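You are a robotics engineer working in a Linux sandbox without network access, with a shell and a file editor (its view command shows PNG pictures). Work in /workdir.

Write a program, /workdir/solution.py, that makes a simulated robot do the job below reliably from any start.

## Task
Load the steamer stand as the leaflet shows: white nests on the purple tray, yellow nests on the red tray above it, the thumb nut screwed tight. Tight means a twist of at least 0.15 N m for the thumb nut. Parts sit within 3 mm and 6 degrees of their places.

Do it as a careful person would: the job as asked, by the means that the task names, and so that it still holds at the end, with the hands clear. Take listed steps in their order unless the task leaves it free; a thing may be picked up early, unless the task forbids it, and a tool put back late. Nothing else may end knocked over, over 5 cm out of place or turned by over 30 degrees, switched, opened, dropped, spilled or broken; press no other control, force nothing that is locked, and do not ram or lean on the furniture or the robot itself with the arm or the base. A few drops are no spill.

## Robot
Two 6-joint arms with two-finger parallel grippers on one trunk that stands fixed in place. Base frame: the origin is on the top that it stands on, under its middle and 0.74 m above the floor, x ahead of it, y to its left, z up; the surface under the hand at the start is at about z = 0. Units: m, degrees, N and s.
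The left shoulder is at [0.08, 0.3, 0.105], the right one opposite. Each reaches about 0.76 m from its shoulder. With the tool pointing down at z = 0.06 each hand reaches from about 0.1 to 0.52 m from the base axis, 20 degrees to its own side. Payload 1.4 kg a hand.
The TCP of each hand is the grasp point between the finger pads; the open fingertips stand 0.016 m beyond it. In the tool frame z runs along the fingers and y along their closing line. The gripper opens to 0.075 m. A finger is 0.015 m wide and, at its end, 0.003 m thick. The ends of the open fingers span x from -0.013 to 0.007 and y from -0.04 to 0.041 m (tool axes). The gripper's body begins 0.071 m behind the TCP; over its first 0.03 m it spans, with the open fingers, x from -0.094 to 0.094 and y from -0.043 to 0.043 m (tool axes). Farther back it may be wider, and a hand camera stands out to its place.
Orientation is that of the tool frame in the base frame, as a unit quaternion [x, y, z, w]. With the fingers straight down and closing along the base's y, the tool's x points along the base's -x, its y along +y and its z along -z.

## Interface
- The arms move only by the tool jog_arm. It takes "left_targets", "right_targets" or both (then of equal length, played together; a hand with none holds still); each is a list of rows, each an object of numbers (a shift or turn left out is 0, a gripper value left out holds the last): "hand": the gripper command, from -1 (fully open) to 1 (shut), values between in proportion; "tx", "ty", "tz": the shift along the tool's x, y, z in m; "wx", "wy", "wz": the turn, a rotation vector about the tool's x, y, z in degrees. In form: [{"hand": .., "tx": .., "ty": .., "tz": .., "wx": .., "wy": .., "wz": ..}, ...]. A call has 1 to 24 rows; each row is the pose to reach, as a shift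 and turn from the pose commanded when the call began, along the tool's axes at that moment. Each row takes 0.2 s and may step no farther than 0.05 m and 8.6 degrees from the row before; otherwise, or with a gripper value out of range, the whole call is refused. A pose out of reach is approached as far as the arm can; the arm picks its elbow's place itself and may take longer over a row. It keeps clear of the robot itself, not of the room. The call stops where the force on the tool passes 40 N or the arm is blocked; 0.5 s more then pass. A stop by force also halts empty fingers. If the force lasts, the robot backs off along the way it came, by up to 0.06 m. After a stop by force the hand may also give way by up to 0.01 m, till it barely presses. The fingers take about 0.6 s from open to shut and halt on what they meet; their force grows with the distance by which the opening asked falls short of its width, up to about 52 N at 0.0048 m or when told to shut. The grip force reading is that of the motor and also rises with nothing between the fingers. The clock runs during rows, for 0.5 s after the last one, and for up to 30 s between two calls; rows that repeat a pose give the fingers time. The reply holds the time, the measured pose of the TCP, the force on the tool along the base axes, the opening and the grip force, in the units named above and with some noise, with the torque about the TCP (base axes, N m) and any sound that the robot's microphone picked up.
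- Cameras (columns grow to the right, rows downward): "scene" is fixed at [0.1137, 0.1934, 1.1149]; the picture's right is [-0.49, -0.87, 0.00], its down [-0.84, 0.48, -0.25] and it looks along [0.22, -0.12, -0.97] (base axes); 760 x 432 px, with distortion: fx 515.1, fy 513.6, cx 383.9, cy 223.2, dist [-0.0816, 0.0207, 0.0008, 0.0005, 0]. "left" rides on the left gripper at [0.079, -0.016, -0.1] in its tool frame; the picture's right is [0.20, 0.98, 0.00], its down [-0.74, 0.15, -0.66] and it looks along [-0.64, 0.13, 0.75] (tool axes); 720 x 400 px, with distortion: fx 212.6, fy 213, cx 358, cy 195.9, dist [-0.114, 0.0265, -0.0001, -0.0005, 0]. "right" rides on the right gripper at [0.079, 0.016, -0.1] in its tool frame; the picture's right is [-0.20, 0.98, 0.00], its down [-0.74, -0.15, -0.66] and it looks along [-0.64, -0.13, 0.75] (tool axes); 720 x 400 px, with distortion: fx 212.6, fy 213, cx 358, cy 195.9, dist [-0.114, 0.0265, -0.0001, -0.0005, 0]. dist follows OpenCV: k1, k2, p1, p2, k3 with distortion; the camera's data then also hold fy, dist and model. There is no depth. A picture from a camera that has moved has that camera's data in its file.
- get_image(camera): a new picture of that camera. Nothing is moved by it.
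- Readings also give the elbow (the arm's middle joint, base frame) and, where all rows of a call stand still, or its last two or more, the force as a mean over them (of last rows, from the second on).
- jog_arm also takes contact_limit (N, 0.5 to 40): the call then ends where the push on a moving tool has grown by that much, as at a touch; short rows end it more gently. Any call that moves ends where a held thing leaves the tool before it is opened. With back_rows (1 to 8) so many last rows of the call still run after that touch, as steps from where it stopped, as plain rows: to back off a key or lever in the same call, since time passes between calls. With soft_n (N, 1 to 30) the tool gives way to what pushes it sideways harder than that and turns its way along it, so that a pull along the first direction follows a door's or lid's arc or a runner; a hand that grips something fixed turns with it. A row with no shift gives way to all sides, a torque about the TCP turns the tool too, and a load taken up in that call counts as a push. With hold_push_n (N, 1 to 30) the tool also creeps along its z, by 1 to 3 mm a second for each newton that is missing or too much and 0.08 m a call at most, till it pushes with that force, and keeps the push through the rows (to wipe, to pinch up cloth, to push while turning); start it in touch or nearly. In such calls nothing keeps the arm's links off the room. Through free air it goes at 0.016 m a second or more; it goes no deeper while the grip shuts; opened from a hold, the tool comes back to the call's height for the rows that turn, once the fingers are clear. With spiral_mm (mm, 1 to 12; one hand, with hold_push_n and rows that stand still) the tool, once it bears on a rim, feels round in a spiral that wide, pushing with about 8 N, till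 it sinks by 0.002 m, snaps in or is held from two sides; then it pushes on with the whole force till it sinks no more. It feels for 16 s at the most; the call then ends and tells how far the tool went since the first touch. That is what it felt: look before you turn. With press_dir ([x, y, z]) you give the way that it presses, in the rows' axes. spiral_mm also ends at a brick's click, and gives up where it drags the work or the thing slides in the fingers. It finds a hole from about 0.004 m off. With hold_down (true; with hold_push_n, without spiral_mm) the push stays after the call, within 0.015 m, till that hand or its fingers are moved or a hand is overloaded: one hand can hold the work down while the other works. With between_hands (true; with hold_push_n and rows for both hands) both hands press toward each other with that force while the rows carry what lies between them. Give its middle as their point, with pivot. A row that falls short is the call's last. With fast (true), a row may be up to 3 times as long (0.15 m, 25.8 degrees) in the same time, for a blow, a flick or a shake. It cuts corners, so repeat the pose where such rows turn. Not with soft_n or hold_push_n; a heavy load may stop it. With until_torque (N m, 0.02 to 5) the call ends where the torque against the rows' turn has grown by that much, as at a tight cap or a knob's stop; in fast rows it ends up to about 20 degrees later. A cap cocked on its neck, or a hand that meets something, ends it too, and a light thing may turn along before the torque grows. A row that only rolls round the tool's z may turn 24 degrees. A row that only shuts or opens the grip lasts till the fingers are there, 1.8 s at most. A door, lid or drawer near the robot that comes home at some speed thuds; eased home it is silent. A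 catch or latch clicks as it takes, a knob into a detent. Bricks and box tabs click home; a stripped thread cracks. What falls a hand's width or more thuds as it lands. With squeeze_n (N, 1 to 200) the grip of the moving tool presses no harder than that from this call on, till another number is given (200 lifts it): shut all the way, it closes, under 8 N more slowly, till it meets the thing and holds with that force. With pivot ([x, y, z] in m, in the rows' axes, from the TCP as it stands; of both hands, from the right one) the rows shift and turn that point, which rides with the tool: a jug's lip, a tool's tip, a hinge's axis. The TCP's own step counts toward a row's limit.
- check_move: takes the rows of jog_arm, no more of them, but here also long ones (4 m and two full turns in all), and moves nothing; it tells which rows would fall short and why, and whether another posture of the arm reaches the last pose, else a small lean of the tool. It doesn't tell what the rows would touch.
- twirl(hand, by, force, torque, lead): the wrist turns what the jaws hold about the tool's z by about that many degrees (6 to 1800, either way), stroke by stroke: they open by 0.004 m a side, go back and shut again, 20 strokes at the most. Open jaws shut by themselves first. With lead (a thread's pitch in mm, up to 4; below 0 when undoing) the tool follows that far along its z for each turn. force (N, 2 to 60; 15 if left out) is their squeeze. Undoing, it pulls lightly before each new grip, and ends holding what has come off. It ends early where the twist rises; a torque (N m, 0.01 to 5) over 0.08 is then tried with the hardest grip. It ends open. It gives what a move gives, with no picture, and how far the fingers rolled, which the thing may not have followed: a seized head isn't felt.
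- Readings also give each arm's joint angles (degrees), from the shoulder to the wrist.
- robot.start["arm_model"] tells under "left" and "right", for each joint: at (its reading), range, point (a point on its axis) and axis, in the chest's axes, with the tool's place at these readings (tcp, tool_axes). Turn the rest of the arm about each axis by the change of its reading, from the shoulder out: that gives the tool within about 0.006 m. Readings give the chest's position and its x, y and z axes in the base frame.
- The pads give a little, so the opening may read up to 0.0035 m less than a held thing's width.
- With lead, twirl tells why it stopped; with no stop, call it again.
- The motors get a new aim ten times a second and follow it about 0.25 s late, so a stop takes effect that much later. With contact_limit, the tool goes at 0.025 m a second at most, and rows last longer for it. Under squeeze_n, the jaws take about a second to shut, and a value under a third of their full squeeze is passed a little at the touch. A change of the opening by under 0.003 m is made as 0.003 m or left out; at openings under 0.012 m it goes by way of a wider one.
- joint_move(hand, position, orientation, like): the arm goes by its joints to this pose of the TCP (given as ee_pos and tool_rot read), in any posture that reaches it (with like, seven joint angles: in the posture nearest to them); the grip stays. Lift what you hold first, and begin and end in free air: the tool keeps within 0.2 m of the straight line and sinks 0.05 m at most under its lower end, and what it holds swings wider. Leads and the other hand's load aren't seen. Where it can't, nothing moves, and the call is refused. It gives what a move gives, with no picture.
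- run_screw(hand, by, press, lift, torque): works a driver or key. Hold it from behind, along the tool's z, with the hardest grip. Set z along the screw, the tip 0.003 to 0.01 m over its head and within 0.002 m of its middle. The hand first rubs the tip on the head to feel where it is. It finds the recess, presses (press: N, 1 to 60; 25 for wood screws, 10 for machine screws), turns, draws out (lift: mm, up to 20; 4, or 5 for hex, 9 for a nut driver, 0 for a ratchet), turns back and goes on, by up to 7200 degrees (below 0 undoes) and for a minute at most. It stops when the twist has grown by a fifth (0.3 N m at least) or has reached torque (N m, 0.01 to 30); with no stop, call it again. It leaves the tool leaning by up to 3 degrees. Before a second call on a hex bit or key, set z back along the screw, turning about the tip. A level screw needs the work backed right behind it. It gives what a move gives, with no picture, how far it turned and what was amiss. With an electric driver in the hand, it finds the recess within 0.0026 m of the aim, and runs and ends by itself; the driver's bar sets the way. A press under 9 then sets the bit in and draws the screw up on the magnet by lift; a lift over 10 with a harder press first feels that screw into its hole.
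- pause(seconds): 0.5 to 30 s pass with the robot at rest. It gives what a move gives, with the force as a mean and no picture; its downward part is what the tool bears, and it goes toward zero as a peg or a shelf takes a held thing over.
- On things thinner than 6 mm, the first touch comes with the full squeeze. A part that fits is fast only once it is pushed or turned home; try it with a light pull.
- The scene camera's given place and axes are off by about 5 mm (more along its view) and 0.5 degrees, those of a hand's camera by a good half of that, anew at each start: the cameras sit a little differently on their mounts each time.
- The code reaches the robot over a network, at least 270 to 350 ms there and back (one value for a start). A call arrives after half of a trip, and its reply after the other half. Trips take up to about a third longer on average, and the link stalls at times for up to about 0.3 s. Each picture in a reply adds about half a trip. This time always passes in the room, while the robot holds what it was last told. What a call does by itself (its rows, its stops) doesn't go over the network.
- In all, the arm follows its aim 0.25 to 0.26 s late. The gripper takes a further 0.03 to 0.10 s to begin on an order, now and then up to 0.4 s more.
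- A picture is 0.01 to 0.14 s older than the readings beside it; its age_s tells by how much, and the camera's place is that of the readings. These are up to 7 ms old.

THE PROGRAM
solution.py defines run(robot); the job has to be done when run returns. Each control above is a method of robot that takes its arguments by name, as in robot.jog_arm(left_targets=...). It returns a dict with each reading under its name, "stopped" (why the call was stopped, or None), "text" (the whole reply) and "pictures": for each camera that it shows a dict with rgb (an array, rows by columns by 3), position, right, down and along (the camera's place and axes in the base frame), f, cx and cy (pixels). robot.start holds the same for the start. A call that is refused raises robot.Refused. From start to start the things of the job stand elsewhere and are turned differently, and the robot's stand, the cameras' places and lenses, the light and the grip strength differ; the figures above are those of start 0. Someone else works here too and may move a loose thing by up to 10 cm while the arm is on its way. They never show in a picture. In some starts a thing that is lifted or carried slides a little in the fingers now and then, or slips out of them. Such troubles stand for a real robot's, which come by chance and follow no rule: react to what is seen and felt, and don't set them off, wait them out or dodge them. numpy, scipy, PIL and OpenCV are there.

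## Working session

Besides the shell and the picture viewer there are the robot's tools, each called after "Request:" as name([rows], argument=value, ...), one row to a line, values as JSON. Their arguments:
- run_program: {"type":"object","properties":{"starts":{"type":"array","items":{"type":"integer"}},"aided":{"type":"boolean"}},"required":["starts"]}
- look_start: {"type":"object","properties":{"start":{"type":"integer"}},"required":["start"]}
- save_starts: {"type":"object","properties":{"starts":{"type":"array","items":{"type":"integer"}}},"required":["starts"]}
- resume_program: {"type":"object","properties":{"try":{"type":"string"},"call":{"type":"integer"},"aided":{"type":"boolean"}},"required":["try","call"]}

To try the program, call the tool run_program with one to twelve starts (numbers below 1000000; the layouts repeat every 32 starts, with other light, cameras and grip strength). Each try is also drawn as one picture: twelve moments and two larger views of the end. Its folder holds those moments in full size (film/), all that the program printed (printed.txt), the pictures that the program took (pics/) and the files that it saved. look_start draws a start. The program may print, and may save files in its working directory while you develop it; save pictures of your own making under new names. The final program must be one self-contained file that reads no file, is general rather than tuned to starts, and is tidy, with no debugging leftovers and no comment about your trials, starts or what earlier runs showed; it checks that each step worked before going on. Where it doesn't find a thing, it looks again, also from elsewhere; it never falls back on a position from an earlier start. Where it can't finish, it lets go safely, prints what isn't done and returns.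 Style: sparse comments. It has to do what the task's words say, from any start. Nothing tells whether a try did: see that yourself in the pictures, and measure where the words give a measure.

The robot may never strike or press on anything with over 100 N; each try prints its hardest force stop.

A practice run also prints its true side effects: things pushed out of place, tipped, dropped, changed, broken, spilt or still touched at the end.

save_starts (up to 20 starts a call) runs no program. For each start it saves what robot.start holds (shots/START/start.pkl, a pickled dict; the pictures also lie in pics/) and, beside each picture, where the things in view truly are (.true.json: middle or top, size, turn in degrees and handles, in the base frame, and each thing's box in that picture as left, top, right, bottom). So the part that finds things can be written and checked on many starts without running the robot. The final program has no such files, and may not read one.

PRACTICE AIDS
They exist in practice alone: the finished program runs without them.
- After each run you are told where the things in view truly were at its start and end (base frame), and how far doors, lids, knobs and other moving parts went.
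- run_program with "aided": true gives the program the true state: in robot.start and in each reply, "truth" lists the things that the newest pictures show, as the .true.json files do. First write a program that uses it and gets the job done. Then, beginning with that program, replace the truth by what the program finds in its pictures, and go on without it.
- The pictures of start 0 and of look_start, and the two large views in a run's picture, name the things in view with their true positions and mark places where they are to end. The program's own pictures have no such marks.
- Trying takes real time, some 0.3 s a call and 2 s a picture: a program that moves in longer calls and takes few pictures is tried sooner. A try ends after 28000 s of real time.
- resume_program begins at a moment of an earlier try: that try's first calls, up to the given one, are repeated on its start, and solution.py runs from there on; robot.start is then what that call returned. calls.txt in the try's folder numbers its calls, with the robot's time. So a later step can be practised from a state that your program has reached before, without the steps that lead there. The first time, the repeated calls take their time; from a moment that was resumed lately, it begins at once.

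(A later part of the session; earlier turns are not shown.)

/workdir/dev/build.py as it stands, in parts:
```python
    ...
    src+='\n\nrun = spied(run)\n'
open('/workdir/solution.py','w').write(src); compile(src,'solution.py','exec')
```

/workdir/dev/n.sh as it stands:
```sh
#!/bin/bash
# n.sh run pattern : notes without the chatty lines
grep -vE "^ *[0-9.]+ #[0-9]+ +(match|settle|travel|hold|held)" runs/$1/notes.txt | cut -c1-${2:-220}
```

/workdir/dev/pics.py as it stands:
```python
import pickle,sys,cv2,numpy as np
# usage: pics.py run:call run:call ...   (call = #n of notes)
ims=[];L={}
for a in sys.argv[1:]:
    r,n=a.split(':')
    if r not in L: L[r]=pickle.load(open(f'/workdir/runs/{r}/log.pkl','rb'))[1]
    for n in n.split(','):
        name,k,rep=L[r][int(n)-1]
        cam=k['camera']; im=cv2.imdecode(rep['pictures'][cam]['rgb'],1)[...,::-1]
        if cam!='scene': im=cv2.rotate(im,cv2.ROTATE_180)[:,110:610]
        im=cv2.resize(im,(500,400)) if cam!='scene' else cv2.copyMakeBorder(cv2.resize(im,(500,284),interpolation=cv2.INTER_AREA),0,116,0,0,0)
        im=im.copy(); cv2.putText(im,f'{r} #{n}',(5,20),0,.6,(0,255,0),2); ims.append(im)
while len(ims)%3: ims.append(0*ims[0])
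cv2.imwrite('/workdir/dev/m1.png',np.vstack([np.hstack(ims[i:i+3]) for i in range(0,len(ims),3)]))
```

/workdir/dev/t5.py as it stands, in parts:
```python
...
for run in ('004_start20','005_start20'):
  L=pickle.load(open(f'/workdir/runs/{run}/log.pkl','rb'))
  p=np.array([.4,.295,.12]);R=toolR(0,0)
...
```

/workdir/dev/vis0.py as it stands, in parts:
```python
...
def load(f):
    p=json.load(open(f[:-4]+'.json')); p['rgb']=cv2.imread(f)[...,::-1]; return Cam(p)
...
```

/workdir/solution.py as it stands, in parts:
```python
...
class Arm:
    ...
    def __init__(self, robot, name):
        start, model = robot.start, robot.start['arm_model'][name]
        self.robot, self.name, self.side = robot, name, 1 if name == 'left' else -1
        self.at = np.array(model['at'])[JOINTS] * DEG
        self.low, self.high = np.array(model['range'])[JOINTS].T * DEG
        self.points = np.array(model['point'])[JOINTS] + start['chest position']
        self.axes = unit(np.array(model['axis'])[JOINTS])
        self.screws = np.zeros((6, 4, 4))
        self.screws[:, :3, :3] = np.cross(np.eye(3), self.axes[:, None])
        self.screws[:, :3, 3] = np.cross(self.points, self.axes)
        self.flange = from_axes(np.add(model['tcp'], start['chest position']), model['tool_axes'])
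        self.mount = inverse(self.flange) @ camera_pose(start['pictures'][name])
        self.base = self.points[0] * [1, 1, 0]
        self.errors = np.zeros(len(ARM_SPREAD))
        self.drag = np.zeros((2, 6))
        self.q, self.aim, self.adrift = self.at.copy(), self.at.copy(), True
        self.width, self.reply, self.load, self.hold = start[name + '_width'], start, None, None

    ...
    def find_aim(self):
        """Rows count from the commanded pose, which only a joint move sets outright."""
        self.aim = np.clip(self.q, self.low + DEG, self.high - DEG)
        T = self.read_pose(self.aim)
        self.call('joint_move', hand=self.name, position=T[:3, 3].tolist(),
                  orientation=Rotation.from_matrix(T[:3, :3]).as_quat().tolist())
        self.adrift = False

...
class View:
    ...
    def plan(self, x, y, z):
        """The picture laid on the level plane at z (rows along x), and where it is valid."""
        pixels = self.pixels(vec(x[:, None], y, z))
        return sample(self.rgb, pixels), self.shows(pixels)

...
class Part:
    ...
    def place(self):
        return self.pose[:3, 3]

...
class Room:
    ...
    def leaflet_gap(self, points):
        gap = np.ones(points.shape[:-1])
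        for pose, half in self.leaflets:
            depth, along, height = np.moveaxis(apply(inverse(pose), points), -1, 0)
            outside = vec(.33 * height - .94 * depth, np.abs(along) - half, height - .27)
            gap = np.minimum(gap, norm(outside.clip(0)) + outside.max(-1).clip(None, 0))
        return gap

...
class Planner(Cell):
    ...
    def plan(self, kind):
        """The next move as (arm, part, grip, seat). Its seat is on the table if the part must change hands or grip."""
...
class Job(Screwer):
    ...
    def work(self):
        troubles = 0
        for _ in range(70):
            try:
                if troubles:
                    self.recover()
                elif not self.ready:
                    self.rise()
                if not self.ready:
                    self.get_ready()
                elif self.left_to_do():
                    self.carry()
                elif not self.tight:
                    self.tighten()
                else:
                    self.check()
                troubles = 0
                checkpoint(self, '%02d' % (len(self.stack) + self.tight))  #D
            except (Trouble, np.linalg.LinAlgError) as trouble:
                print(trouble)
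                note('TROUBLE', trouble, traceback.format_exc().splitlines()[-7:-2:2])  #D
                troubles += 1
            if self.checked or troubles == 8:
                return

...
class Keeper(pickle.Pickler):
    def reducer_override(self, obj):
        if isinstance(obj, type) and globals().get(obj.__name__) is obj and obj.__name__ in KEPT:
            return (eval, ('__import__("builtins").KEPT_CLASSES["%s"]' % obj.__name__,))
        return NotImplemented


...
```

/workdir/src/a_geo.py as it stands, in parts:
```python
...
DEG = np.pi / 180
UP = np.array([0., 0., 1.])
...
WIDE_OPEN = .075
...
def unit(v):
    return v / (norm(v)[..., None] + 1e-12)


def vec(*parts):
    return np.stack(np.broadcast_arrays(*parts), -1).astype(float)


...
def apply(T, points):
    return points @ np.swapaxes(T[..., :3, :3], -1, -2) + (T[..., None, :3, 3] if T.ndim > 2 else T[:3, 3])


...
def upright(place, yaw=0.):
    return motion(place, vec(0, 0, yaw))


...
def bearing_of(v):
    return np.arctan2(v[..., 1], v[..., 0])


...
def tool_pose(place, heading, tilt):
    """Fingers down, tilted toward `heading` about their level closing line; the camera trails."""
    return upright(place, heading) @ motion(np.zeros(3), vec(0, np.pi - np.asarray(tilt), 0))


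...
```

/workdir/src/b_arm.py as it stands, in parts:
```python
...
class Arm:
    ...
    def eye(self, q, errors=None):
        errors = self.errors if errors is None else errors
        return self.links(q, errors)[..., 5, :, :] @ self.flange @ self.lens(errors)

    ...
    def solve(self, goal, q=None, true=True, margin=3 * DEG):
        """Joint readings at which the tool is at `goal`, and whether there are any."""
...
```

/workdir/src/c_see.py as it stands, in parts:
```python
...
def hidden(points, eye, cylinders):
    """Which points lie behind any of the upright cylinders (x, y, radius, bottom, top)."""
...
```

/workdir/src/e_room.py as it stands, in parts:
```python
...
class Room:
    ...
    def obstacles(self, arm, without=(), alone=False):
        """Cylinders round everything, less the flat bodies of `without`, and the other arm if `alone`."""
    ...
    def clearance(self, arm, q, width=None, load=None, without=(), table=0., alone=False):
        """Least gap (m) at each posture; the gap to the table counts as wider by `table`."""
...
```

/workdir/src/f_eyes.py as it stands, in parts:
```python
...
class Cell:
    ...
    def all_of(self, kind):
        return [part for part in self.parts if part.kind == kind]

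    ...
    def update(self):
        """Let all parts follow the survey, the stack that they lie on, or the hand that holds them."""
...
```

```bash
cd /workdir && awk '$1<190' runs/020_start21/notes.txt | grep -E "match|measured|TROUBLE|found scene (purple|red|stand)" | cut -c1-150 | head -60
```

```text
  17.6 #7 found scene stand 0.97 TRUE [0.21, -0.198, 0.074] err [2. 6. 0.] yaw 84/0 tilt 0
  17.6 #7 found scene red 0.32 TRUE [0.181, -0.496, 0.025] err [11.  0.  0.] yaw 164/75 tilt 0
  26.8 #10 found scene stand 0.97 TRUE [0.21, -0.198, 0.074] err [2. 6. 0.] yaw 84/0 tilt 0
  26.8 #10 found scene red 0.34 TRUE [0.181, -0.496, 0.025] err [9. 0. 0.] yaw 164/75 tilt 0
  47.6 #17 found scene stand 0.97 TRUE [0.21, -0.198, 0.074] err [2. 6. 0.] yaw 84/0 tilt 0
  47.6 #17 match scene red 80 96 [-2.69 -0.25 -3.1 ] [-0.37  1.38 -1.28] True
  47.6 #17 measured scene red off 3.1 sightings 1 TRUE [0.181, -0.496, 0.025] err [ 5.1  15.54 -0.  ] yaw 164/74 tilt 0
  59.3 #21 match left purple 233 277 [18.3  17.56 13.94] [-0.71  2.98 -1.4 ] True
  59.3 #21 measured left purple off 28.6 sightings 1 TRUE [0.201, 0.067, 0.025] err [ 0.68 -1.71  0.  ] yaw -121/62 tilt 0
  65.2 #24 match left purple 229 286 [-9.1   3.48 -1.67] [-2.11  1.4   0.19] True
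  65.2 #24 measured left purple off 9.7 sightings 2 TRUE [0.201, 0.067, 0.025] err [-9.42  3.71 -0.  ] yaw -121/59 tilt 0
  71.3 #27 match left purple 237 288 [-4.86 -3.54  4.29] [-0.68  0.72  0.38] True
  71.3 #27 measured left purple off 6.0 sightings 3 TRUE [0.201, 0.067, 0.025] err [-11.91   3.76  -0.  ] yaw -121/59 tilt 0
  77.9 #30 match left purple 230 271 [-0.13 -2.11 -0.01] [-0.09  0.02  0.08] True
  77.9 #30 measured left purple off 2.1 sightings 4 TRUE [0.201, 0.067, 0.025] err [-10.99   3.16  -0.  ] yaw -121/59 tilt 0
  83.3 #33 match left purple 225 251 [-0.14 -2.97  0.65] [-0.55  0.42  0.04] True
  83.3 #33 measured left purple off 3.0 sightings 5 TRUE [0.201, 0.067, 0.025] err [-11.58   2.91  -0.01] yaw -121/59 tilt 0
  93.8 #37 match left purple 254 307 [-0.96 -0.38  0.54] [0.18 0.2  0.14] True
  93.8 #37 measured left purple off 1.0 sightings 6 TRUE [0.201, 0.067, 0.025] err [-11.55   3.17  -0.  ] yaw -121/59 tilt 0
 102.5 #39 TROUBLE the right camera did not see the trays ['    ~~~~~~~~~~~~~~^^', '    self.calibrate(arm)', '  File "solution.py", line 1219, in cal
 102.5 #40 found scene stand 0.96 TRUE [0.21, -0.198, 0.074] err [ 2. 18.  0.] yaw 84/0 tilt 0
 102.5 #41 found scene stand 0.96 TRUE [0.21, -0.198, 0.074] err [ 2. 18.  0.] yaw 84/0 tilt 0
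 102.5 #41 match scene purple 0 0 [0. 0. 0.] [0. 0. 0.] False
 102.5 #41 match scene red 91 108 [-5.5  -4.95 -6.56] [-0.05  0.87 -0.24] True
 102.5 #41 measured scene red off 7.4 sightings 2 TRUE [0.181, -0.496, 0.025] err [ 5.57 20.05 -0.01] yaw 164/74 tilt 0
 117.3 #45 match left purple 231 266 [-0.56 -1.02  0.14] [ 0.07 -0.02 -0.13] True
 117.3 #45 measured left purple off 1.2 sightings 7 TRUE [0.201, 0.067, 0.025] err [-11.4   3.2   0. ] yaw -121/59 tilt 0
 121.7 #48 match left purple 229 272 [-0.25 -0.19 -0.67] [-0.05 -0.19 -0.05] True
 121.7 #48 measured left purple off 0.3 sightings 8 TRUE [0.201, 0.067, 0.025] err [-11.35   3.05   0.  ] yaw -121/59 tilt 0
 127.1 #51 match left purple 244 283 [0.76 0.12 0.47] [0.07 0.   0.1 ] True
 127.1 #51 measured left purple off 0.8 sightings 9 TRUE [0.201, 0.067, 0.025] err [-11.2    3.07   0.01] yaw -121/59 tilt 0
 132.8 #54 match left purple 215 243 [0.12 0.2  0.05] [ 0.01 -0.3   0.07] True
 132.8 #54 measured left purple off 0.2 sightings 10 TRUE [0.201, 0.067, 0.025] err [-11.34   3.25   0.01] yaw -121/59 tilt 0
 139.2 #57 match left purple 249 303 [ 0.06 -0.62 -0.67] [0.44 0.01 0.1 ] True
 139.2 #57 measured left purple off 0.6 sightings 11 TRUE [0.201, 0.067, 0.025] err [-11.24   3.27   0.01] yaw -121/59 tilt 0
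 143.2 #60 match left purple 271 304 [-0.69 -0.26  0.13] [0.13 0.16 0.05] True
 143.2 #60 measured left purple off 0.7 sightings 12 TRUE [0.201, 0.067, 0.025] err [-11.32   3.46   0.01] yaw -121/59 tilt 0
 151.9 #62 TROUBLE the right camera did not see the trays ['    ~~~~~~~~~~~~~~^^', '    self.calibrate(arm)', '  File "solution.py", line 1219, in cal
 151.9 #63 found scene stand 0.96 TRUE [0.21, -0.198, 0.074] err [ 2. 22.  0.] yaw 84/0 tilt 0
 151.9 #64 found scene stand 0.96 TRUE [0.21, -0.198, 0.074] err [ 2. 22.  0.] yaw 84/0 tilt 0
 151.9 #64 match scene purple 0 0 [0. 0. 0.] [0. 0. 0.] False
 151.9 #64 match scene red 93 112 [-5.93 -5.24 -7.07] [-0.07  0.85 -0.18] True
 151.9 #64 measured scene red off 7.9 sightings 3 TRUE [0.181, -0.496, 0.025] err [ 5.59 23.97 -0.03] yaw 164/73 tilt 0
 166.5 #68 match left purple 237 271 [ 0.71 -0.33 -0.33] [ 0.04 -0.02 -0.01] True
 166.5 #68 measured left purple off 0.8 sightings 13 TRUE [0.201, 0.067, 0.025] err [-11.45   3.74   0.01] yaw -121/59 tilt 0
 170.9 #71 match left purple 224 267 [ 0.01 -0.11 -0.23] [0.03 0.01 0.05] True
 170.9 #71 measured left purple off 0.1 sightings 14 TRUE [0.201, 0.067, 0.025] err [-11.45   3.73   0.01] yaw -121/59 tilt 0
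 176.7 #74 match left purple 260 310 [0.4  0.42 0.23] [ 0.05 -0.26  0.04] True
 176.7 #74 measured left purple off 0.6 sightings 15 TRUE [0.201, 0.067, 0.025] err [-11.39   3.84   0.01] yaw -121/59 tilt 0
 180.7 #77 match left purple 188 254 [-0.41  0.95  0.02] [-0.38 -0.11 -0.06] True
 180.7 #77 measured left purple off 1.0 sightings 16 TRUE [0.201, 0.067, 0.025] err [-11.56   4.11   0.01] yaw -121/59 tilt 0
 184.7 #80 match left purple 208 263 [-0.36  0.27  0.14] [-0.05  0.36  0.05] True
 184.7 #80 measured left purple off 0.5 sightings 17 TRUE [0.201, 0.067, 0.025] err [-11.63   4.2    0.01] yaw -121/59 tilt 0
 189.2 #83 match left purple 258 296 [0.44 0.32 0.27] [ 0.38 -0.    0.02] True
 189.2 #83 measured left purple off 0.5 sightings 18 TRUE [0.201, 0.067, 0.025] err [-11.62   4.25   0.01] yaw -121/59 tilt 0
```

```bash
cd /workdir && dev/n.sh 020_start4 200 | awk '$1>100' | head -40
```

```text
 123.7 #47 measured right red off 2.9 sightings 8 TRUE [0.13, -0.098, 0.025] err [ 3.43  0.64 -0.01] yaw -44/46 tilt 0
 128.3 #50 measured right red off 6.1 sightings 9 TRUE [0.13, -0.098, 0.025] err [ 0.86  1.01 -0.  ] yaw -44/46 tilt 0
 133.6 #53 measured right red off 1.8 sightings 10 TRUE [0.13, -0.098, 0.025] err [-0.9   1.69 -0.01] yaw -44/46 tilt 0
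 139.5 #56 measured right red off 1.2 sightings 11 TRUE [0.13, -0.098, 0.025] err [-0.75  1.3  -0.01] yaw -44/46 tilt 0
 143.8 #59 measured right red off 1.0 sightings 12 TRUE [0.13, -0.098, 0.025] err [-0.49  1.55 -0.01] yaw -44/46 tilt 0
 148.9 #62 measured right red off 0.6 sightings 13 TRUE [0.13, -0.098, 0.025] err [-0.49  1.53 -0.  ] yaw -44/46 tilt 0
 158.0 #65 found scene stand 1.00 TRUE [0.361, 0.082, 0.074] err [-1.  6.  0.] yaw 138/0 tilt 0
 158.0 #65 found scene red 0.62 TRUE [0.13, -0.098, 0.025] err [0. 2. 0.] yaw -44/45 tilt 0
 158.0 #65 found scene white 0.97 TRUE [0.467, -0.039, 0.009] err [-1.  5.  0.] yaw 5/0 tilt 0
 158.0 #65 found scene white 0.96 TRUE [0.547, 0.203, 0.009] err [-1.  5.  0.] yaw 99/0 tilt 0
 158.0 #65 found scene white 0.94 TRUE [0.657, 0.167, 0.009] err [-1.  5.  0.] yaw -171/0 tilt 0
 158.0 #65 found scene white 0.91 TRUE [0.572, 0.079, 0.009] err [0. 3. 0.] yaw 75/0 tilt 0
 158.0 #65 found scene yellow 1.00 TRUE [0.326, -0.178, 0.009] err [2. 4. 0.] yaw 127/0 tilt 0
 158.0 #65 found scene yellow 1.00 TRUE [0.252, -0.275, 0.009] err [2. 3. 0.] yaw -136/0 tilt 0
 158.0 #65 found scene yellow 1.00 TRUE [0.372, -0.334, 0.009] err [0. 4. 0.] yaw -68/0 tilt 0
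 158.0 #65 found scene yellow 0.99 TRUE [0.29, 0.211, 0.009] err [0. 3. 0.] yaw -104/0 tilt 0
 158.0 #65 found scene nut 0.62 TRUE [0.28, -0.011, 0.012] err [1. 2. 0.] yaw -95/0 tilt 0
 158.0 #65 CHECKPOINT 00 after call 65
 158.0 #66 found scene stand 1.00 TRUE [0.361, 0.082, 0.074] err [-1.  6.  0.] yaw 138/0 tilt 0
 158.0 #66 found scene red 0.62 TRUE [0.13, -0.098, 0.025] err [0. 2. 0.] yaw -44/45 tilt 0
 158.0 #66 found scene white 0.97 TRUE [0.467, -0.039, 0.009] err [-1.  5.  0.] yaw 5/0 tilt 0
 158.0 #66 found scene white 0.96 TRUE [0.547, 0.203, 0.009] err [-1.  3.  0.] yaw 99/0 tilt 0
 158.0 #66 found scene white 0.94 TRUE [0.657, 0.167, 0.009] err [-1.  5.  0.] yaw -171/0 tilt 0
 158.0 #66 found scene white 0.90 TRUE [0.572, 0.079, 0.009] err [0. 3. 0.] yaw 75/0 tilt 0
 158.0 #66 found scene yellow 1.00 TRUE [0.326, -0.178, 0.009] err [2. 4. 0.] yaw 127/0 tilt 0
 158.0 #66 found scene yellow 1.00 TRUE [0.252, -0.275, 0.009] err [2. 3. 0.] yaw -136/0 tilt 0
 158.0 #66 found scene yellow 1.00 TRUE [0.372, -0.334, 0.009] err [0. 4. 0.] yaw -68/0 tilt 0
 158.0 #66 found scene yellow 0.99 TRUE [0.29, 0.211, 0.009] err [0. 3. 0.] yaw -104/0 tilt 0
 158.0 #66 found scene nut 0.67 TRUE [0.28, -0.011, 0.012] err [-1.  2.  0.] yaw -95/0 tilt 0
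 167.7 #69 found scene stand 1.00 TRUE [0.361, 0.082, 0.074] err [-1.  6.  0.] yaw 138/0 tilt 0
 167.7 #69 found scene red 0.62 TRUE [0.13, -0.098, 0.025] err [0. 2. 0.] yaw -44/45 tilt 0
 167.7 #69 found scene white 0.97 TRUE [0.467, -0.039, 0.009] err [-1.  5.  0.] yaw 5/0 tilt 0
 167.7 #69 found scene white 0.95 TRUE [0.547, 0.203, 0.009] err [-1.  3.  0.] yaw 99/0 tilt 0
 167.7 #69 found scene white 0.94 TRUE [0.657, 0.167, 0.009] err [-1.  5.  0.] yaw -171/0 tilt 0
 167.7 #69 found scene white 0.91 TRUE [0.572, 0.079, 0.009] err [0. 3. 0.] yaw 75/0 tilt 0
 167.7 #69 found scene yellow 1.00 TRUE [0.326, -0.178, 0.009] err [2. 4. 0.] yaw 127/0 tilt 0
 167.7 #69 found scene yellow 1.00 TRUE [0.252, -0.275, 0.009] err [2. 3. 0.] yaw -136/0 tilt 0
 167.7 #69 found scene yellow 1.00 TRUE [0.372, -0.334, 0.009] err [0. 4. 0.] yaw -68/0 tilt 0
 167.7 #69 found scene yellow 0.99 TRUE [0.29, 0.211, 0.009] err [0. 3. 0.] yaw -104/0 tilt 0
 167.7 #69 found scene nut 0.67 TRUE [0.28, -0.011, 0.012] err [-1.  2.  0.] yaw -95/0 tilt 0
```

```bash
cd /workdir && grep -E "purple" runs/020_start4/notes.txt | grep -v match| cut -c1-170 | head -14; python dev/pics.py 020_start4:7,65 020_start21:7,10,17 020_start5:7
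```

```text
  43.4 #17 found left purple 0.53 TRUE [0.425, 0.348, 0.025] err [-3.  0.  0.] yaw 25/24 tilt 0
 179.1 #73 found left purple 0.43 TRUE [0.425, 0.348, 0.025] err [5. 6. 0.] yaw 25/24 tilt 0
 179.1 #73 plan purple [[inf]] [[inf]] 0 0
 179.1 #73 TROUBLE no way to bring the purple tray to its place ['                                                                              ~~~~~~~~~^^^^^^', '    ret
 212.6 #84 found left purple 0.26 TRUE [0.425, 0.348, 0.025] err [ 3. 10.  0.] yaw 25/24 tilt 0
 212.6 #84 plan purple [[inf]] [[inf]] 0 0
 212.6 #84 TROUBLE no way to bring the purple tray to its place ['                                                                              ~~~~~~~~~^^^^^^', '    ret
 242.4 #94 found left purple 0.33 TRUE [0.425, 0.348, 0.025] err [5. 6. 0.] yaw 25/24 tilt 0
 242.4 #94 plan purple [[inf]] [[inf]] 0 0
 242.4 #94 TROUBLE no way to bring the purple tray to its place ['                                                                              ~~~~~~~~~^^^^^^', '    ret
 272.9 #104 found left purple 0.27 TRUE [0.425, 0.348, 0.025] err [ 7. 10.  0.] yaw 25/24 tilt 0
 272.9 #104 plan purple [[inf]] [[inf]] 0 0
 272.9 #104 TROUBLE no way to bring the purple tray to its place ['                                                                              ~~~~~~~~~^^^^^^', '    re
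 305.5 #115 found left purple 0.34 TRUE [0.425, 0.348, 0.025] err [5. 8. 0.] yaw 25/24 tilt 0
```

View /workdir/dev/m1.png

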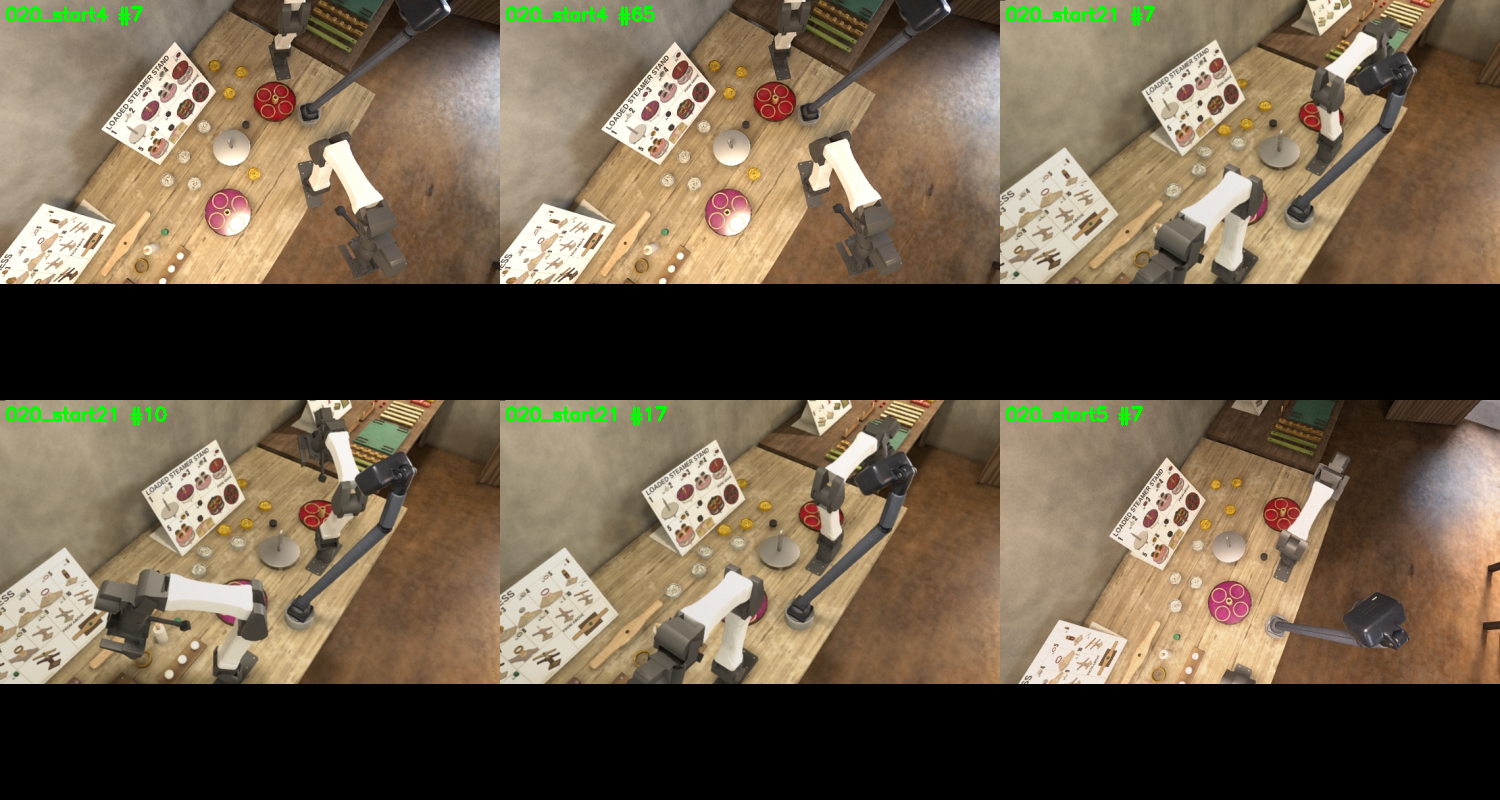

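```bash
cd /workdir && cat > dev/replay.py <<'E'
# replay(run, upto) -> (namespace, job): runs the run's own solution.py on its logged replies
import pickle, cv2, numpy as np, sys
class Done(BaseException): pass
class Replay:
    class Refused(Exception): pass
    def __init__(s, run, upto):
        s.start, s.log = pickle.load(open(f'/workdir/runs/{run}/log.pkl', 'rb')); s.n, s.upto = 0, min(upto, len(s.log))
    def __getattr__(s, name):
        if name.startswith('__'): raise AttributeError(name)
        def call(**k):
            if s.n >= s.upto: raise Done()
            n, kk, r = s.log[s.n]
            if n != name:
                if name == 'joint_move': raise s.Refused('replayed')
                print('diverged at', s.n, name, n); raise Done()
            s.n += 1
            r = dict(r)
            if r.get('pictures'): r['pictures'] = {c: {**p, 'rgb': cv2.imdecode(p['rgb'], 1)} for c, p in r['pictures'].items()}
            return r
        return call
def replay(run, upto, current=False):
    ns = {'__name__': 'sol'}
    exec(compile(open('/workdir/solution.py' if current else f'/workdir/runs/{run}/solution.py').read(), 'sol', 'exec'), ns)
    ns['checkpoint'] = lambda *a: None
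    job = ns['Job'](ns['Spy'](Replay(run, upto)))
    try: job.work()
    except Done: pass
    return ns, job
def chartpic(ns, job, view):
    MX, MY = ns['MAP_X'], ns['MAP_Y']
    rgb, valid = view.plan(MX, MY, 0); im = rgb.clip(0, 255).astype(np.uint8)[..., ::-1].copy(); im[~valid] //= 3
    cells = ns['vec'](MX[:, None], MY, 0)
    im = cv2.resize(im, None, fx=2, fy=2)
    for m, c in ((job.room.clutter < 0, (255, 0, 0)), (job.room.leaflet_gap(cells) < 0, (0, 0, 255))):
        cs, _ = cv2.findContours(cv2.resize(m.astype(np.uint8), None, fx=2, fy=2), cv2.RETR_LIST, cv2.CHAIN_APPROX_NONE); cv2.drawContours(im, cs, -1, c, 1)
    for p in job.parts:
        cv2.circle(im, (int((p.place[1] - MY[0]) * 400), int((p.place[0] - MX[0]) * 400)), int(p.radius * 400), (0, 255, 0), 1)
    return cv2.rotate(im, cv2.ROTATE_180)
E
cat > dev/y1.py <<'E'
import sys; sys.path.insert(0,'/workdir/dev')
from replay import *
ims=[]
for a in sys.argv[1:]:
    run,n=a.split(':')
    ns0={}
    import builtins
    ns={'__name__':'sol'}
    exec(compile(open(f'/workdir/runs/{run}/solution.py').read(),'sol','exec'),ns)
    ns['checkpoint']=lambda *a:None
    job=ns['Job'](ns['Spy'](Replay(run,int(n))))
    old=ns['Room'].chart
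    def chart(self,view):
        old(self,view); ims.append(chartpic(ns,job,view)); print(run,[(p[:2,3].round(2),round(h,2)) for p,h in self.leaflets]); raise Done()
    ns['Room'].chart=chart
    try: job.work()
    except Done: pass
while len(ims)%2: ims.append(0*ims[0])
cv2.imwrite('/workdir/dev/m1.png',np.vstack([np.hstack(ims[i:i+2]) for i in range(0,len(ims),2)]))
E
python dev/y1.py 020_start21:60 020_start4:60 020_start10:60 020_start5:60
```

```text
020_start21 [(array([ 0.53, -0.19]), np.float64(0.22)), (array([0.52, 0.53]), np.float64(0.16))]
020_start4 [(array([ 0.53, -0.05]), np.float64(0.22)), (array([0.35, 0.43]), np.float64(0.06))]
020_start10 [(array([ 0.58, -0.21]), np.float64(0.21)), (array([0.55, 0.42]), np.float64(0.11))]
020_start5 [(array([ 0.59, -0.21]), np.float64(0.19)), (array([0.57, 0.41]), np.float64(0.09))]
```

View /workdir/dev/m1.png

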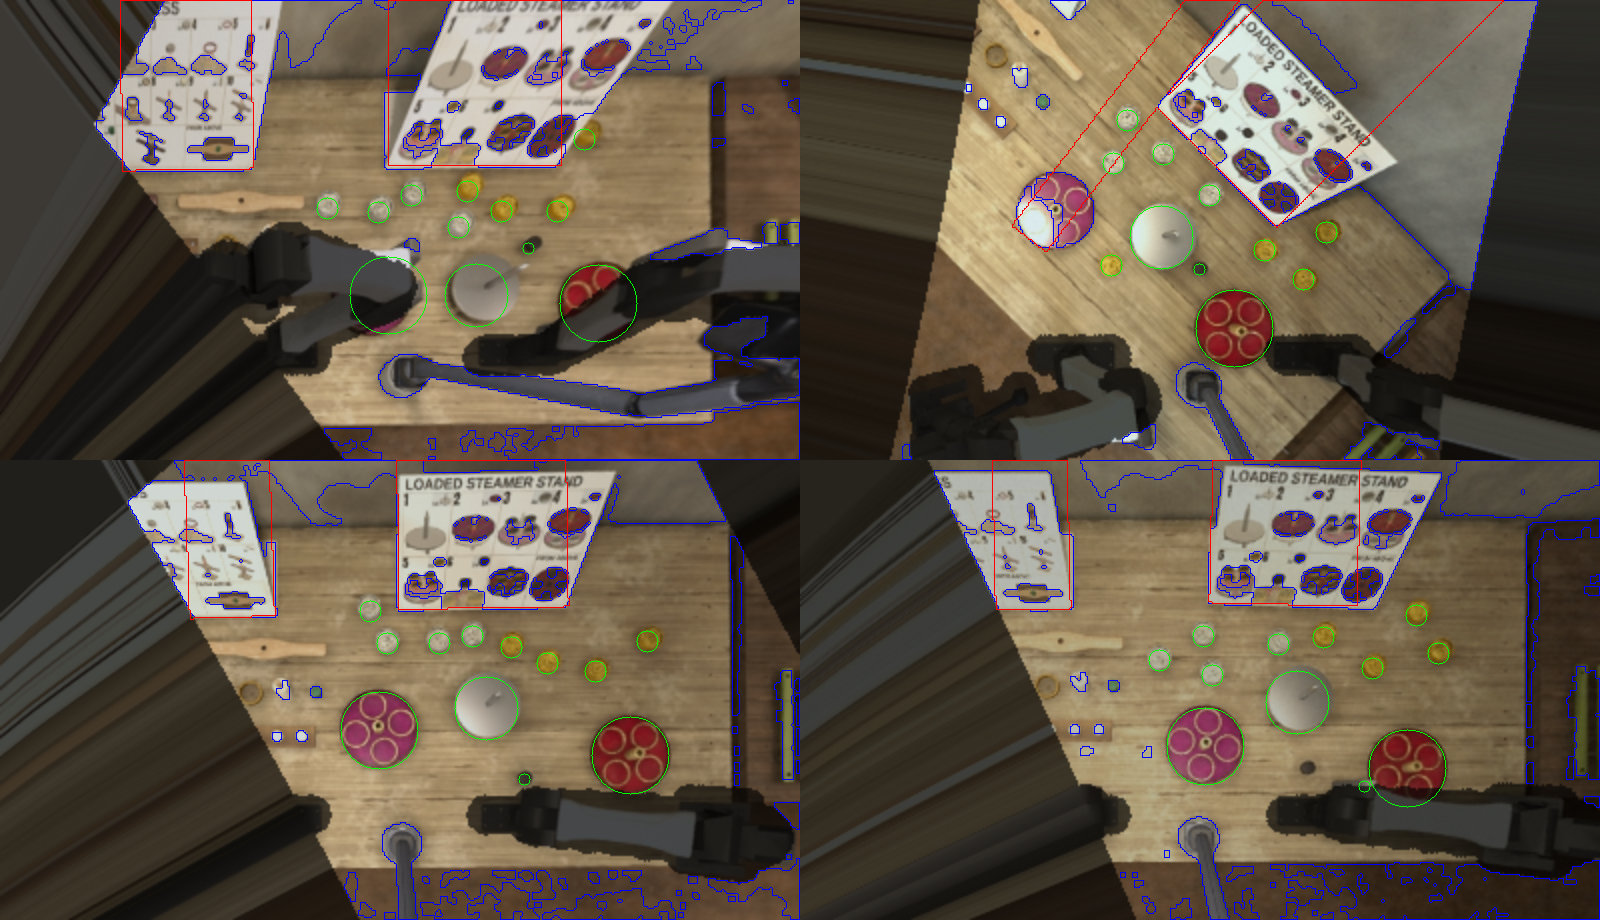

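```bash
cd /workdir && cat > dev/y2.py <<'E'
import sys; sys.path.insert(0,'/workdir/dev')
from replay import *
ns,job=replay('020_start21',39); globals().update({k:v for k,v in ns.items() if k!='__name__'})
arm=job.arms['right']
for tray in job.all_of('red')+job.all_of('purple'):
    target=tray.place; count=2000
    bearing = bearing_of(target - arm.base)
    turn, tilt, roll, down, aside, distance = job.dice.uniform([-1, -.1, -.6, .15, -.3, .17], [1, .8, .6, .5, .3, .27], (count, 6)).T
    T = tool_pose(np.zeros(3), bearing + turn, tilt) @ upright(np.zeros(3), roll)
    sight = apply(arm.mount, unit(vec(aside, -down - .15, 1)) * distance[:, None])
    T[:, :3, 3] = target - (T[:, :3, :3] @ sight[..., None])[..., 0]
    q, reached = arm.solve(T, margin=6 * DEG)
    print(tray.kind,target,reached.sum(),(reached&(T[:,2,3]>.09)).sum()); q=q[reached & (T[:, 2, 3] > .09)]
    cl=job.room.clearance(arm,q,WIDE_OPEN); print(np.percentile(cl,[0,25,50,75,100])*1000)
    print([ (np.array(c).round(3)) for c in job.room.obstacles(arm) if hidden(target[None]+.01*UP,arm.eye(q[0])[:3,3],[c])[0]])
print(arm.q/DEG, arm.low/DEG, arm.high/DEG)
E
python dev/y2.py
```

```text
the right camera did not see the trays
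red [ 0.19 -0.48 -0.  ] 1941 1313
[-58.27   9.    11.89  17.3   28.92]
[array([ 0.19, -0.48,  0.1 , -0.  ,  0.01]), array([ 0.19, -0.48,  0.01, -0.  ,  0.05])]
purple [ 0.19  0.07 -0.  ] 1681 1116
[-80.32   9.8   17.3   22.08  26.85]
[array([ 0.19,  0.07,  0.1 , -0.  ,  0.01]), array([ 0.19,  0.07,  0.01, -0.  ,  0.05])]
[-95.35 -20.28  90.21  74.96  90.01  -0.  ] [-148.  -88.    2.  -88.    2. -118.] [173. 118. 175.  88. 178. 118.]
```

```bash
cd /workdir && grep -vE "settle|found scene (white|yellow)" runs/020_start5/notes.txt | awk '$1>125' | grep -vE "match.*True" | cut -c1-210 | head -90
```

```text
 128.6 #57 measured right stand off 1.5 sightings 2 TRUE [0.34, -0.251, 0.074] err [28.18 34.05 -0.26] yaw -81/0 tilt 0
 128.6 #57 votes 12 5.1
 128.6 #57 travel right 32 gap 31.7
 133.2 #60 measured right stand off 1.2 sightings 3 TRUE [0.34, -0.251, 0.074] err [27.56 34.41 -0.41] yaw -81/-0 tilt 0
 133.2 #60 votes 13 6.0
 133.2 #60 stand TRUE [0.34, -0.251, 0.074] err [27.56 34.41 -0.41] yaw -81/-0 tilt 0 square 13
 133.2 #60 plan purple [[4.3]] [[9.1]] 0 0
 133.2 #60 chosen purple right tilt 40 cost 4.3 [ 0.2  -0.04  0.  ] -> [ 0.37 -0.22  0.03]
 133.2 #60 travel right 66 gap 17.2
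 137.7 #62 travel right 14 gap 34.8
 140.3 #64 measured right purple off 79.2 sightings 1 TRUE [0.229, -0.017, 0.025] err [27.29 34.66 -0.07] yaw -99/81 tilt 0
 140.3 #64 hemmed in white [ 0.46 -0.23  0.  ] now 3.8 later inf
 140.3 #64 chosen white right tilt -5 cost 3.8 [ 0.46 -0.23  0.  ] -> [ 0.26 -0.34  0.  ]
 140.3 #64 travel right 86 gap 17.4
 146.5 #66 match right white 0 0 [-0.  0. -0.] [ 0. -0. -0.] False
 146.5 #66 match right white 0 0 [-0.  0. -0.] [0. 0. 0.] False
 146.5 #66 match right white 6 19 [-0.9   2.51  0.05] [-0.01 -0.01 -0.  ] False
 146.5 #66 travel right 16 gap 18.8
 149.2 #68 match right white 3 16 [-3.61  5.72 -0.07] [ 0. -0. -0.] False
 149.2 #68 match right white 3 14 [-0.75  2.51 -0.04] [ 0. -0. -0.] False
 149.2 #68 match right white 1 14 [0.16 0.28 0.  ] [-0.  0.  0.] False
 149.2 #68 TROUBLE the white nest is not to be seen ['    ~~~~~~~~~~~~~^^^^^^^^^^^^^^^^^^^^^^^^^^^^^^^^^^^^^^^^^^^', '    return self.confirm(arm, part, .02)', '  File "solution.py", line 1416, in confirm']
 152.1 #69 travel right 120 gap 36.4
 157.3 #71 found scene stand 0.99 TRUE [0.34, -0.251, 0.074] err [-28. -25.   0.] yaw -81/0 tilt 0
 157.3 #71 found scene purple 0.60 TRUE [0.229, -0.017, 0.025] err [-23. -25.   0.] yaw -99/81 tilt 0
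 157.3 #71 plan purple [[4.3]] [[9.1]] 0 0
 157.3 #71 chosen purple right tilt 40 cost 4.3 [ 0.21 -0.04  0.  ] -> [ 0.31 -0.28  0.03]
 157.3 #71 travel right 71 gap 43.1
 169.7 #75 measured right stand off 80.5 sightings 1 TRUE [0.34, -0.251, 0.074] err [26.83 33.96  0.04] yaw -81/-0 tilt 0
 169.7 #75 votes 14 4.6
 169.7 #75 travel right 40 gap 43.4
 174.2 #78 measured right stand off 1.3 sightings 2 TRUE [0.34, -0.251, 0.074] err [27.18 35.27 -0.1 ] yaw -81/-0 tilt 0
 174.2 #78 votes 9 4.8
 174.2 #78 travel right 31 gap 35.1
 178.9 #81 measured right stand off 1.0 sightings 3 TRUE [0.34, -0.251, 0.074] err [26.81 34.99 -0.03] yaw -81/-0 tilt 0
 178.9 #81 votes 10 6.6
 178.9 #81 stand TRUE [0.34, -0.251, 0.074] err [26.81 34.99 -0.03] yaw -81/-0 tilt 0 square 11
 178.9 #81 plan purple [[4.3]] [[9.1]] 0 0
 178.9 #81 chosen purple right tilt 35 cost 4.3 [ 0.21 -0.04  0.  ] -> [ 0.37 -0.22  0.03]
 178.9 #81 travel right 53 gap 13.5
 183.5 #83 measured right purple off 78.0 sightings 1 TRUE [0.229, -0.017, 0.025] err [27.55 34.61  0.06] yaw -99/81 tilt 0
 183.5 #83 plan purple [[4.3]] [[9.1]] 0 0
 183.5 #83 chosen purple right tilt 35 cost 4.3 [0.26 0.02 0.  ] -> [ 0.37 -0.22  0.03]
 183.5 #83 travel right 22 gap 33.6
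 189.8 #86 measured right stand off 2.3 sightings 1 TRUE [0.34, -0.251, 0.074] err [27.72 36.59 -0.34] yaw -81/0 tilt 0
 189.8 #86 votes 11 5.2
 189.8 #86 travel right 38 gap 33.5
 194.4 #89 measured right stand off 0.1 sightings 2 TRUE [0.34, -0.251, 0.074] err [27.87 35.97 -0.37] yaw -81/-0 tilt 0
 194.4 #89 votes 8 5.2
 194.4 #89 travel right 70 gap 17.8
 200.5 #92 measured right stand off 2.0 sightings 3 TRUE [0.34, -0.251, 0.074] err [27.4  34.43 -0.65] yaw -81/-0 tilt 0
 200.5 #92 votes 18 6.6
 200.5 #92 stand TRUE [0.34, -0.251, 0.074] err [27.4  34.43 -0.65] yaw -81/-0 tilt 0 square 11
 200.5 #92 plan purple [[4.3]] [[9.1]] 0 0
 200.5 #92 chosen purple right tilt 40 cost 4.3 [0.26 0.02 0.  ] -> [ 0.37 -0.22  0.03]
 200.5 #92 travel right 82 gap 17.6
 205.6 #94 travel right 13 gap 34.2
 208.3 #96 measured right purple off 0.5 sightings 2 TRUE [0.229, -0.017, 0.025] err [27.17 33.07  0.16] yaw -99/81 tilt 0
 210.7 #98 measured right purple off 0.3 sightings 3 TRUE [0.229, -0.017, 0.025] err [27.27 33.2   0.09] yaw -99/81 tilt 0
 213.2 #100 measured right purple off 0.2 sightings 4 TRUE [0.229, -0.017, 0.025] err [27.37 33.22  0.06] yaw -99/81 tilt 0
 219.9 #103 gripped purple width 26.0 28.1
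 222.1 #105 hold purple [194, 99, 40] 261 [ 0.72 -1.61  0.33] [0.08 0.   0.06]
 222.1 #105    held TRUE [0.23, -0.016, 0.059] err [26.23 32.73  0.9 ] yaw -99/81 tilt 0 lean 0.4 pad [-0.58  1.64 42.41]
 222.1 #105 travel right 58 gap 12.1
 227.3 #106 travel left 152 gap 42.5
 237.7 #110 match left stand 17 86 [3.72 1.55 1.39] [1.71 0.08 0.  ] False
 237.7 #110 measured left stand off 92.4 sightings 1 TRUE [0.34, -0.251, 0.074] err [-27.44 -26.52  -0.17] yaw -81/-0 tilt 0
 237.7 #110 TROUBLE the stand has moved ['    ~~~~~~~~~~^^^^^^^^^^^^^^^^^^^^^^^^^^^^', '    return self.confirm(arm, part, .007)', '  File "solution.py", line 1418, in confirm']
 237.7 #111 hold purple [185, 185, 42] 261 [ 0.19  0.11 -0.21] [0.09 0.09 0.14]
 237.7 #111    held TRUE [0.339, -0.25, 0.185] err [26.4  33.17  0.05] yaw -169/11 tilt 0 lean 0.2 pad [-0.84  1.61 42.62]
 237.7 #111 travel left 148 gap 42.8
 248.0 #113 travel right 58 gap 16.7
 252.5 #115 hold purple [192, 192, 36] 261 [-0.16 -0.07  0.24] [-0.1  -0.13 -0.15]
 252.5 #115    held TRUE [0.193, -0.064, 0.065] err [26.68 32.72  0.85] yaw -110/70 tilt 0 lean 0.2 pad [-0.58  1.6  42.38]
 257.7 #117 lowered [-1.69 -1.12  0.88] [-0.3, 0.1, -2.0]
 261.1 #120 measured right purple off 1.5 sightings 1 TRUE [0.19, -0.063, 0.025] err [26.92 32.42 -0.  ] yaw -110/70 tilt 0
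 261.1 #120 travel right 188 gap 31.4
 270.5 #123 found scene stand 0.98 TRUE [0.343, -0.268, 0.074] err [-31. -24.   0.] yaw -81/0 tilt 0
 270.5 #123 found scene purple 0.60 TRUE [0.19, -0.063, 0.025] err [-26. -25.   0.] yaw -110/69 tilt 0
 270.5 #123 plan purple [[4.5]] [[9.1]] 0 0
 270.5 #123 chosen purple right tilt 35 cost 4.5 [ 0.16 -0.09  0.  ] -> [ 0.31 -0.29  0.03]
 270.5 #123 travel right 51 gap 35.7
 279.3 #126 measured right stand off 81.7 sightings 1 TRUE [0.343, -0.268, 0.074] err [25.91 34.6  -0.04] yaw -81/0 tilt 0
 279.3 #126 votes 13 3.3
 279.3 #126 travel right 44 gap 34.6
 283.7 #129 measured right stand off 1.5 sightings 2 TRUE [0.343, -0.268, 0.074] err [26.61 34.58 -0.07] yaw -81/-0 tilt 0
 283.7 #129 votes 13 4.7
 283.7 #129 travel right 13 gap 32.5
 288.6 #132 measured right stand off 0.9 sightings 3 TRUE [0.343, -0.268, 0.074] err [26.71 34.41 -0.02] yaw -81/-0 tilt 0
 288.6 #132 votes 79 4.0
```

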